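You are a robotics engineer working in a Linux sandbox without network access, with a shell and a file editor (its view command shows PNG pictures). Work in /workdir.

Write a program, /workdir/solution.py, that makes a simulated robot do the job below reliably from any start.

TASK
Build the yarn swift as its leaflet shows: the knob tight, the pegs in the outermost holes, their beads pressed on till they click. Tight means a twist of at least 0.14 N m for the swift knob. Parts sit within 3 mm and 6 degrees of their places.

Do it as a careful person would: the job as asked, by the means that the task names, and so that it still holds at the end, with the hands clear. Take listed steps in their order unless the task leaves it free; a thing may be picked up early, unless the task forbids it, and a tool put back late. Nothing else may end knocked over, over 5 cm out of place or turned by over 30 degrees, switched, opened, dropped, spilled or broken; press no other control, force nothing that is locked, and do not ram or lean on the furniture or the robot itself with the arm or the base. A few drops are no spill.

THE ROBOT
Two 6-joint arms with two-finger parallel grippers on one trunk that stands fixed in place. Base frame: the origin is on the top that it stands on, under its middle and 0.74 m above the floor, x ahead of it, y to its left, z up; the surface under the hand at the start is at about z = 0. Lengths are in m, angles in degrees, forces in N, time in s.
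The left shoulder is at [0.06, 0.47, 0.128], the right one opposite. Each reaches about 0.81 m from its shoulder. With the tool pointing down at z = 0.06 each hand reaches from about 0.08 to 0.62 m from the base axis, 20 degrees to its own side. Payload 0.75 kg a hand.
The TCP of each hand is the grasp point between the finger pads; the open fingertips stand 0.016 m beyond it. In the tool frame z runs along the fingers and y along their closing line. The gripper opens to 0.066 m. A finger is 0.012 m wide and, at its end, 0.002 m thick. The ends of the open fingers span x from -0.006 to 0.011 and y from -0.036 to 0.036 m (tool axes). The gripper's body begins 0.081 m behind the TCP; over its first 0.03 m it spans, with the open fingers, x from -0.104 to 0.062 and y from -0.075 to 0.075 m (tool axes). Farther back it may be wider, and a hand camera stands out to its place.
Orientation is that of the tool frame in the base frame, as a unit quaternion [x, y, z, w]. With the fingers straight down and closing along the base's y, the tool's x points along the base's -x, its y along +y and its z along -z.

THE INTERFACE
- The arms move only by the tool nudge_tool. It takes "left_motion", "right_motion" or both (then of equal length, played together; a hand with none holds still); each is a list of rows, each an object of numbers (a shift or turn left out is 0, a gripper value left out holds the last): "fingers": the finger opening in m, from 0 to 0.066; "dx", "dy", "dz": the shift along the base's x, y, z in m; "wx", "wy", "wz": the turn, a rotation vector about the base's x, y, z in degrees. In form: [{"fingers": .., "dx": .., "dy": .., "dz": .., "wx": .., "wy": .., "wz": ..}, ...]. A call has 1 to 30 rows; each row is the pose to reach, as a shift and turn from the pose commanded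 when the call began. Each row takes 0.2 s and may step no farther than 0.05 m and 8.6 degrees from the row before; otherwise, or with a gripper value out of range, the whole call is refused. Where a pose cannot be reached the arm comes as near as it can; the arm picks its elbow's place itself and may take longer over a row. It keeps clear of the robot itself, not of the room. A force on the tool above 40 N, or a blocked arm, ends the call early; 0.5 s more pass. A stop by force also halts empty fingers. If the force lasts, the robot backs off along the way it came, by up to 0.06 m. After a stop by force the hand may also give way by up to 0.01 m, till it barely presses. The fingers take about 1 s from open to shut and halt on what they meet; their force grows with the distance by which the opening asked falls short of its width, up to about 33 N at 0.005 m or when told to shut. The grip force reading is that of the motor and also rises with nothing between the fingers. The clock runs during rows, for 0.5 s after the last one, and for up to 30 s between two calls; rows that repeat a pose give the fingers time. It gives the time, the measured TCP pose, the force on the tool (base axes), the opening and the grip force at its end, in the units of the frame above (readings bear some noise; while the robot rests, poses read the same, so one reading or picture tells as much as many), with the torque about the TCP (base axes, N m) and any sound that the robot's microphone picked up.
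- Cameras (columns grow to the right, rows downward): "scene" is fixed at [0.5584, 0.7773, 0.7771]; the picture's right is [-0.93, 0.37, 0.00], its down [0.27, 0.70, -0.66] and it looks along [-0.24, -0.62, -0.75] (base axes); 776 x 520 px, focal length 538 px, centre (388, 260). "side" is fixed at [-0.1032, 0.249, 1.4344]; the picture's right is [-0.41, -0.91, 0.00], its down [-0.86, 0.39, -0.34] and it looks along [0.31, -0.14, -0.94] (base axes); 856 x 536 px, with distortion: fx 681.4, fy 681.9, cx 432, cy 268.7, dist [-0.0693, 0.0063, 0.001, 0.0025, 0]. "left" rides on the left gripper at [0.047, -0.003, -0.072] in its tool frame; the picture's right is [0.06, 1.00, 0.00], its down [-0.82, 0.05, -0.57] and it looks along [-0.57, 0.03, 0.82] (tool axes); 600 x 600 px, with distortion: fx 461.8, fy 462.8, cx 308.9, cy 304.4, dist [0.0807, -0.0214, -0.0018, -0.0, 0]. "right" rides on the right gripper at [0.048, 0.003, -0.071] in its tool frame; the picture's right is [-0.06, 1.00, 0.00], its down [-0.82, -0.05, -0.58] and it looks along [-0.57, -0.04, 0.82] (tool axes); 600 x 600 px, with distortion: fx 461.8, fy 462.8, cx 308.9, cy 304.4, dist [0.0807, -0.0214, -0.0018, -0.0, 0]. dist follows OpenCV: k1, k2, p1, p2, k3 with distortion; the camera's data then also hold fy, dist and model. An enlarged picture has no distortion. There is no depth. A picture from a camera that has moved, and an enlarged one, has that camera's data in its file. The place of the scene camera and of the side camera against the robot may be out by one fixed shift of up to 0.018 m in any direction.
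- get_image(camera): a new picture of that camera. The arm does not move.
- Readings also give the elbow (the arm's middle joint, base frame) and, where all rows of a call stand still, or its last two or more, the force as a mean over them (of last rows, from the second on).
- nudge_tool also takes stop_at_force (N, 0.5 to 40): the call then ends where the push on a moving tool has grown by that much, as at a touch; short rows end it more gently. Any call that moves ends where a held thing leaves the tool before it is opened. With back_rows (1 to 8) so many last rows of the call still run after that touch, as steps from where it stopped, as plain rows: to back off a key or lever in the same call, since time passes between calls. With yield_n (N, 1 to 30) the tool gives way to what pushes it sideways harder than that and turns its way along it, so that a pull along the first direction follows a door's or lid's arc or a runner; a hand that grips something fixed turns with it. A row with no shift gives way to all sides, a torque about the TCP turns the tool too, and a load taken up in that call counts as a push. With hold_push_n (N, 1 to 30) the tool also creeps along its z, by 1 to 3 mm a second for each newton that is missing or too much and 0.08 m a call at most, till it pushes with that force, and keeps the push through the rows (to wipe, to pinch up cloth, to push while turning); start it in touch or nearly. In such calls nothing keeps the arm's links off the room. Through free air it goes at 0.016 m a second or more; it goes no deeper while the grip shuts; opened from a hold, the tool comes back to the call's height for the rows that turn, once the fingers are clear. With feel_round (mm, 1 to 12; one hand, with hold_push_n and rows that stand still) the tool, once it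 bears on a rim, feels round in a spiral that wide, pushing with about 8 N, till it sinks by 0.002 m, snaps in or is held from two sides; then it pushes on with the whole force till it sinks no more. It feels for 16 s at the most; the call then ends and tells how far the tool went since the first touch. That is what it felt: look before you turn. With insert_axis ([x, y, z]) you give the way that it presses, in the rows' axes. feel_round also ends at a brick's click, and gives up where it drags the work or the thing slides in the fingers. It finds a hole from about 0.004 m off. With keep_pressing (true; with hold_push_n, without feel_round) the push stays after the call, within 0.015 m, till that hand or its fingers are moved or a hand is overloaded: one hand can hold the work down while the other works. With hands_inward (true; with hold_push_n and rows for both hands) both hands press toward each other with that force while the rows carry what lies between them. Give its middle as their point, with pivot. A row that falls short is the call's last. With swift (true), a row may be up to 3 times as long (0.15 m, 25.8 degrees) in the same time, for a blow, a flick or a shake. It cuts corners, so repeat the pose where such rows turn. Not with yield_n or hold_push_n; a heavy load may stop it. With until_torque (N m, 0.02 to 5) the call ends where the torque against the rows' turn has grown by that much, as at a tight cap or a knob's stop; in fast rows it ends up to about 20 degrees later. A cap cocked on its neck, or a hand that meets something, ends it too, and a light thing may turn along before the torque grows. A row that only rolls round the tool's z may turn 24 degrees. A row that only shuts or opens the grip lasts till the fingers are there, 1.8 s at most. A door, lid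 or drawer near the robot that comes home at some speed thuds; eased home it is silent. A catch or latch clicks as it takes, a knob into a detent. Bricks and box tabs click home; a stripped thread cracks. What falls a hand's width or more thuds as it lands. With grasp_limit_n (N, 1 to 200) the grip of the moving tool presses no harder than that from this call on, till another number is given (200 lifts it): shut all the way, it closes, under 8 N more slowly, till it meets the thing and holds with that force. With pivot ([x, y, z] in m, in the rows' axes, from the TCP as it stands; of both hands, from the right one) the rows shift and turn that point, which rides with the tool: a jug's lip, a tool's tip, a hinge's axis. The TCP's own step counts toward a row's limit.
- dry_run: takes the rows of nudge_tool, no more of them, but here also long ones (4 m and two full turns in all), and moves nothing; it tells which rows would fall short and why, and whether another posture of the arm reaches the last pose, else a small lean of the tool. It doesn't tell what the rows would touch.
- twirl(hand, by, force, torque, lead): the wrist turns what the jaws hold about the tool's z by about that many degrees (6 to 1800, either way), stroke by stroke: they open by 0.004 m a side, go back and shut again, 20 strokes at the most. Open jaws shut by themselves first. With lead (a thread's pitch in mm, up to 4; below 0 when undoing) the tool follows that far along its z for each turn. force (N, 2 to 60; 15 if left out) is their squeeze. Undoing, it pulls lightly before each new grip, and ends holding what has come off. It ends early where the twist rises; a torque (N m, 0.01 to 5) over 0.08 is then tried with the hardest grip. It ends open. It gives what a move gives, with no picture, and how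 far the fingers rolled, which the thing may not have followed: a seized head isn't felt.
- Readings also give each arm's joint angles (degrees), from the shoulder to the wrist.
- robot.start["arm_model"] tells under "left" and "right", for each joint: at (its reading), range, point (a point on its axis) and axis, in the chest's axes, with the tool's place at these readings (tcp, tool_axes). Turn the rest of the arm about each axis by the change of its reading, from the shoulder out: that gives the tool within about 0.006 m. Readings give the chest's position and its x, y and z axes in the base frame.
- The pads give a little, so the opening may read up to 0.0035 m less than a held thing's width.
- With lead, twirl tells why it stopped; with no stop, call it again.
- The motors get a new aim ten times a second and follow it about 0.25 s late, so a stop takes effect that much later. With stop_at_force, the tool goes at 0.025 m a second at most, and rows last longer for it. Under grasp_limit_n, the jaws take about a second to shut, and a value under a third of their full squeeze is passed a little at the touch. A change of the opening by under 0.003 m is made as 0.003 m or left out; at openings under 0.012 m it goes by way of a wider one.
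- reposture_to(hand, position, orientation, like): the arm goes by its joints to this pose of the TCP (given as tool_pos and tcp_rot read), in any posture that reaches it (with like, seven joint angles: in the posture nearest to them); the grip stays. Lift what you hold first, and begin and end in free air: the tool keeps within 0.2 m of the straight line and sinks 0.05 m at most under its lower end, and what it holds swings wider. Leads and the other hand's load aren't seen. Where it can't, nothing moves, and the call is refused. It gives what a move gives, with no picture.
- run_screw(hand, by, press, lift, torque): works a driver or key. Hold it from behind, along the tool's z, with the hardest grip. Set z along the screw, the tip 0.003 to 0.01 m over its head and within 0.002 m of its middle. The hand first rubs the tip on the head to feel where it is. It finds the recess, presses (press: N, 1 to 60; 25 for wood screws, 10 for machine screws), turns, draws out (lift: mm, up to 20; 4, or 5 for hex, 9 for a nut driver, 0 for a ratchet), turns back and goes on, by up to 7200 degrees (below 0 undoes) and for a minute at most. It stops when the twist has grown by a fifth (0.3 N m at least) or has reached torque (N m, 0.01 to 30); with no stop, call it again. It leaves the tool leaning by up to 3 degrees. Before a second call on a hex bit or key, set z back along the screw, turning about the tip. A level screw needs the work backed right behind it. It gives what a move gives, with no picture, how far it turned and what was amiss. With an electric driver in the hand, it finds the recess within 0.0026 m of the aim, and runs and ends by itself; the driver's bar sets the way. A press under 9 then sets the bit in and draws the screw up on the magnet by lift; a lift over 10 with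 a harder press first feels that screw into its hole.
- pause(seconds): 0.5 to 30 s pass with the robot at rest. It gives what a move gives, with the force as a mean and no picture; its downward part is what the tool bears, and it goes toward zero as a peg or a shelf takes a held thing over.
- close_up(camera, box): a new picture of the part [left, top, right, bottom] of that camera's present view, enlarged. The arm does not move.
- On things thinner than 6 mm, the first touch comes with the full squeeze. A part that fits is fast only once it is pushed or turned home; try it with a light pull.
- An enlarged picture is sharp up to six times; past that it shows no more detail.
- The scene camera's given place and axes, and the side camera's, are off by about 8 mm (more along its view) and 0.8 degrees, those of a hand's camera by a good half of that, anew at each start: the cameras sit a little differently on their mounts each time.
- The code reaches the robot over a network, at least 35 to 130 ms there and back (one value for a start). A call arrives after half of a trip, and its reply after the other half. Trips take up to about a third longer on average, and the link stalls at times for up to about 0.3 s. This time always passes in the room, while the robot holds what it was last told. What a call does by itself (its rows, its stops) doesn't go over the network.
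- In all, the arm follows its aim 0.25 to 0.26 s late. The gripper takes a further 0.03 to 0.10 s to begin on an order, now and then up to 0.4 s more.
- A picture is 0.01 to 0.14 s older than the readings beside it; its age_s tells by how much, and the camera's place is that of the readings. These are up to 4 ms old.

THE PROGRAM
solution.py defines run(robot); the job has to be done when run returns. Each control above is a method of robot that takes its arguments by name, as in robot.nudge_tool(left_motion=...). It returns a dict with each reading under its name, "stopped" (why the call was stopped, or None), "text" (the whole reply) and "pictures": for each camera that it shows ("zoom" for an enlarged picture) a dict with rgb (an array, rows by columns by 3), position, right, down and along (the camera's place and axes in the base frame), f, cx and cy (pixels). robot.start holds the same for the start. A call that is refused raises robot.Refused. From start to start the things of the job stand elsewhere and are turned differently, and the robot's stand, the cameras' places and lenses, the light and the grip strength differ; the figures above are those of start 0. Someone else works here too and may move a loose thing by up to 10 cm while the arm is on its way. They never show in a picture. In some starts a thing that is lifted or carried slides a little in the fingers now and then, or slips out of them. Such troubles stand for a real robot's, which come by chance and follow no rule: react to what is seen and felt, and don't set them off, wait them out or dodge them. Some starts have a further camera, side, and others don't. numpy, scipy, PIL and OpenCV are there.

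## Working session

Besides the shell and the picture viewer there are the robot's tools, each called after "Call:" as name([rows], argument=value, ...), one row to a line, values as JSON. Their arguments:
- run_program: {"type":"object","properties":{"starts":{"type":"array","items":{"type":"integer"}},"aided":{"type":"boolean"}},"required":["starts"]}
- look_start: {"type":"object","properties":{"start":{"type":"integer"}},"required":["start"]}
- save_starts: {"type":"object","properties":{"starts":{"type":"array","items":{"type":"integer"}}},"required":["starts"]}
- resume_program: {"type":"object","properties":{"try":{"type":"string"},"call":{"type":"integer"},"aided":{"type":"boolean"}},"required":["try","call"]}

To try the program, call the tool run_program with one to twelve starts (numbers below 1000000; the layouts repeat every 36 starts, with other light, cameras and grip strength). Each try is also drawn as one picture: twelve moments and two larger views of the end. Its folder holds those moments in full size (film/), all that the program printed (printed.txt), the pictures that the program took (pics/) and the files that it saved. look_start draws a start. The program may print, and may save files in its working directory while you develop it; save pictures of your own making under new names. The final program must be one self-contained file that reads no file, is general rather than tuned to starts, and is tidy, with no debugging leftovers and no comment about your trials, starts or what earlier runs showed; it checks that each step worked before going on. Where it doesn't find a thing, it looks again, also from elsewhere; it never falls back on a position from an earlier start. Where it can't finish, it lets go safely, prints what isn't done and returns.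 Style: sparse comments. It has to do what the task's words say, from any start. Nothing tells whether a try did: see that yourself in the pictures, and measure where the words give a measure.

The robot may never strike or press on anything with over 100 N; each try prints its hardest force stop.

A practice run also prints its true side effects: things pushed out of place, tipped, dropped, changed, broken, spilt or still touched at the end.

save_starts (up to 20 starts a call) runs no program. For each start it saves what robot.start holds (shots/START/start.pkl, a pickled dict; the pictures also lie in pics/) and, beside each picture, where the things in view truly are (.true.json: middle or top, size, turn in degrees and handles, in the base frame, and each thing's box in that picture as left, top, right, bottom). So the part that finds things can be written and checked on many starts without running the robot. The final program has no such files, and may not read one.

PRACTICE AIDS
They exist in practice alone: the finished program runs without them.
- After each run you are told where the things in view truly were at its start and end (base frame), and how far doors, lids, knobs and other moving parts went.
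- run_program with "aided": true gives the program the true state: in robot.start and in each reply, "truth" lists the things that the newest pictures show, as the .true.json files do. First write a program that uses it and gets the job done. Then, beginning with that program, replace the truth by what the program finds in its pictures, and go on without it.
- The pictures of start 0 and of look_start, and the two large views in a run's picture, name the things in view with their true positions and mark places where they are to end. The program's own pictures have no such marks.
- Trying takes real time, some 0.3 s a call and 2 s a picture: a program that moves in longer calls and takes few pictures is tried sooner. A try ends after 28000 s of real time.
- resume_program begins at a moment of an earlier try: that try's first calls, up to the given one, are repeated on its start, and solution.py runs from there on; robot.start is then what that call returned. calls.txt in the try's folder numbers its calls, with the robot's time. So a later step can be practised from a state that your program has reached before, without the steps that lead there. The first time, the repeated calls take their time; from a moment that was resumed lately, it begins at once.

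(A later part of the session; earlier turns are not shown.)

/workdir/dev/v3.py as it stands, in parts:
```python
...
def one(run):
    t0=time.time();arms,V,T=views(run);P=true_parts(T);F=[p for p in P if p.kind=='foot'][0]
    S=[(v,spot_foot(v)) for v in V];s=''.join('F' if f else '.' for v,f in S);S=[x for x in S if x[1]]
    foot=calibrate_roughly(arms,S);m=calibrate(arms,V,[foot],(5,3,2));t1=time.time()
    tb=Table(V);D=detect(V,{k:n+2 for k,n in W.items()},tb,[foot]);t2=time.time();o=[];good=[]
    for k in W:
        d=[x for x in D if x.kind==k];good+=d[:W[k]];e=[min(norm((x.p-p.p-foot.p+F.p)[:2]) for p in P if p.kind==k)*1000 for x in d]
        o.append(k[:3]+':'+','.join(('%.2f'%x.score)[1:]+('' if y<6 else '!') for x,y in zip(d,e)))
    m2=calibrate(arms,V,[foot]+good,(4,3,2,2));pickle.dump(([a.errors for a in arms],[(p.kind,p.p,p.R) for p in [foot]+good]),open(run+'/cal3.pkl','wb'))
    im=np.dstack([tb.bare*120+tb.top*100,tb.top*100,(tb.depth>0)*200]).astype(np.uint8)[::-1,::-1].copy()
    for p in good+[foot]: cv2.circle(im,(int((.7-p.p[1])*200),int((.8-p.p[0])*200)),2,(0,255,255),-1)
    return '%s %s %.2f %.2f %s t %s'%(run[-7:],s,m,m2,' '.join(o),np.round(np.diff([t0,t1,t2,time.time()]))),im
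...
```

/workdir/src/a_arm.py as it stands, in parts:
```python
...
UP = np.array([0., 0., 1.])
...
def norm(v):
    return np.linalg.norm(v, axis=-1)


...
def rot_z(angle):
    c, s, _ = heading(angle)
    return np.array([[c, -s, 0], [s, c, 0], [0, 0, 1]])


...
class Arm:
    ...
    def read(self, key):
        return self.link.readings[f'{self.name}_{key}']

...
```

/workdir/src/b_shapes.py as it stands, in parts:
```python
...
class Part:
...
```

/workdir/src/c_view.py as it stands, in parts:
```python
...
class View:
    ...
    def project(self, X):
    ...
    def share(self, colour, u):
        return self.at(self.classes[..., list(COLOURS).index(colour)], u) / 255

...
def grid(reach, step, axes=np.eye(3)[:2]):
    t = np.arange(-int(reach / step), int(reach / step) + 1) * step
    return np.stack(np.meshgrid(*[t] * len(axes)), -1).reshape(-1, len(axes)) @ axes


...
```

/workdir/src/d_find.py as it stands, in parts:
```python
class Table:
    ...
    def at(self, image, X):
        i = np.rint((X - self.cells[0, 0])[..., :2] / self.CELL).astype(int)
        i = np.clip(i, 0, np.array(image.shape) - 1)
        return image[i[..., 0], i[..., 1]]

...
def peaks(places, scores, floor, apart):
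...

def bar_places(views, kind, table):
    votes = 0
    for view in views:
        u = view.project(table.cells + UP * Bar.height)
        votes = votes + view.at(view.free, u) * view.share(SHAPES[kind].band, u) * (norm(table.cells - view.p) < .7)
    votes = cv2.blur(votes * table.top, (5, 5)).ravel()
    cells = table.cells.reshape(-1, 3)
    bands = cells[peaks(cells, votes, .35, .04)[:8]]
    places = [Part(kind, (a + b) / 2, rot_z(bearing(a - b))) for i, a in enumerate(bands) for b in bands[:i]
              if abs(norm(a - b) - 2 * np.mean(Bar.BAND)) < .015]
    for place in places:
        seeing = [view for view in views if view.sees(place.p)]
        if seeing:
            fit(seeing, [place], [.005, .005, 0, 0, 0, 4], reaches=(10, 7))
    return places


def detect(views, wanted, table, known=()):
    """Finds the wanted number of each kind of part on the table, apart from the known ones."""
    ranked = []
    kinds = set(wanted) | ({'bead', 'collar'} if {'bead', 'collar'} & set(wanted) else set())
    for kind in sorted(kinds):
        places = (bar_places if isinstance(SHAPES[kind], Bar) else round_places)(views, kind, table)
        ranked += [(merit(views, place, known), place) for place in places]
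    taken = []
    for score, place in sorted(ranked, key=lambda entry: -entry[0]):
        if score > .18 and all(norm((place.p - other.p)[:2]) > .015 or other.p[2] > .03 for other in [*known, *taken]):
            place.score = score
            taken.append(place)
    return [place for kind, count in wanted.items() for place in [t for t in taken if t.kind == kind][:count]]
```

```bash
cd /workdir && python3 - <<'E'
s=open('src/d_find.py').read()
a=s.index('def bar_places');b=s.index('def detect')
s=s[:a]+'''def bar_places(views, kind, table):
    shape, X = SHAPES[kind], table.cells + UP * Bar.height
    colours, total = 0, 1e-3
    for view in views:
        u = view.project(X)
        weight = view.at(view.free, u) * view.p[2] ** 4 / norm(X - view.p) ** 6
        colours, total = colours + weight * [view.share(shape.band, u), view.share('wood', u)], total + weight
    band, wood = np.float32(colours / total * table.top)
    around, scores, yaws = grid(.171, table.CELL).reshape(69, 69, 3).transpose(1, 0, 2), [], np.arange(0, 180, 2)
    for yaw in yaws:
        x, y, _ = np.moveaxis(abs(around @ rot_z(yaw)), -1, 0)
        on, banded = (x < shape.radius) & (y < shape.width / 2), (x > Bar.BAND[0]) & (x < Bar.BAND[1])
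        scores.append(np.prod([cv2.filter2D(image, -1, np.float32(mask / mask.sum()))
                               for image, mask in ((band, on & banded), (wood, on & ~banded))], axis=0).ravel())
    cells, scores = table.cells.reshape(-1, 3), np.array(scores)
    places = [Part(kind, cells[i], rot_z(yaws[scores[:, i].argmax()])) for i in peaks(cells, scores.max(0), .08, .05)[:3]]
    for place in places:
        fit(views, [place], [.005, .005, 0, 0, 0, 3], reaches=(10, 7))
    return places


'''+s[b:]
open('src/d_find.py','w').write(s)
E
cd dev; sed -i 's/im=np.dstack(\[tb.bare\*120+tb.top\*100,tb.top\*100,(tb.depth>0)\*200\])/im=np.dstack([tb.bare*120+tb.top*100,tb.top*100+(tb.top\&~tb.bare)*150,(tb.depth>0)*200])/' v3.py; export OMP_NUM_THREADS=1; time python3 v3.py | cut -c1-150
```

```text
_start1 .F.F.FFFFF.FFF.FFFFF 0.30 0.34 col:.64 rin:.63,.20!,.19! tea:.46 ora:.40 col:.54,.35! kno:.53 peg:.61,.49,.43,.31,.23! bea:.80,.71,.47,.32 t [
_start3 .F.F.FFFFF.F.F.FFFFF 0.32 0.33 col:.70 rin:.50,.24!,.21! tea:.50 ora:.51,.27! col:.74 kno:.43 peg:.59,.55,.43,.40 bea:.72,.67,.67,.57,.26! t [
start10 .FF..FFFFF.FFF.FFFFF 0.33 0.35 col:.66 rin:.83,.45!,.18! tea:.44 ora:.36 col:.66,.25! kno:.59 peg:.65,.61,.61,.56,.42!,.27! bea:.82,.78,.74,.6
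start11 .F.F.FFFFF.F.F.FFFFF 0.35 0.33 col:.75 rin:.93,.47!,.38! tea:.53,.19! ora:.51,.20! col:.89 kno:.76 peg:.74,.66,.64,.58,.25!,.24! bea:.98,.98,.
start15 .FFF.FFFFF.FFFFFFFFF 0.29 0.30 col:.73 rin:.87,.29!,.24! tea:.51 ora:.66,.26!,.21! col:.81 kno:.54 peg:.59,.52,.51,.46 bea:.98,.95,.92,.90 t [
start19 .F.F.FFFFF.F.F.FFFFF 0.31 0.31 col:.85 rin:.88,.19! tea:.75 ora:.73,.21! col:.75,.27! kno:.65 peg:.67,.66,.61,.52,.24!,.19! bea:.95,.94,.91,.9
_start2 .FF..FFFFF.FFFFFFFFF 0.30 0.28 col:.78 rin:.90,.29!,.23! tea:.60,.20!,.19! ora:.66,.21!,.19! col:.81,.36! kno:.70 peg:.53,.52,.43,.43,.23!,.21
start22 .FFF.FFFFF.FFF.FFFFF 0.28 0.31 col:.81 rin:.87,.18! tea:.64 ora:.56,.20! col:.72,.34!,.25! kno:.64 peg:.61,.56,.51,.45 bea:.99,.97,.93,.75 t [
start23 .F.F.FFFFF.FFF.FFFFF 0.30 0.28 col:.69 rin:.78,.26! tea:.54 ora:.54 col:.74 kno:.55 peg:.64,.59,.56,.52,.19!,.19! bea:.97,.94,.88,.88,.29! t [
start27 .FFFFFFFFF.FF..FFFFF 0.34 0.37 col:.77 rin:.67,.27!,.20! tea:.65 ora:.34 col:.73,.20! kno:.60 peg:.57,.55,.47,.45 bea:.92,.88,.70,.47 t [6. 8.
start35 .F.F.FFFFF.FFF.FFFFF 0.38 0.39 col:.51 rin:.78,.31! tea:.48 ora:.62,.20! col:.83,.39!,.21! kno:.57 peg:.59,.56,.56,.54,.22!,.21! bea:.78,.76,.
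_start7 .FFF.FFFFF.F.F.FFFFF 0.37 0.37 col:.82 rin:.87,.23!,.23! tea:.66 ora:.68,.21! col:.72,.27! kno:.66 peg:.66,.65,.62,.44,.22!,.19! bea:.91,.87,.
real	1m30.828s
user	2m54.340s
sys	0m4.757s
```

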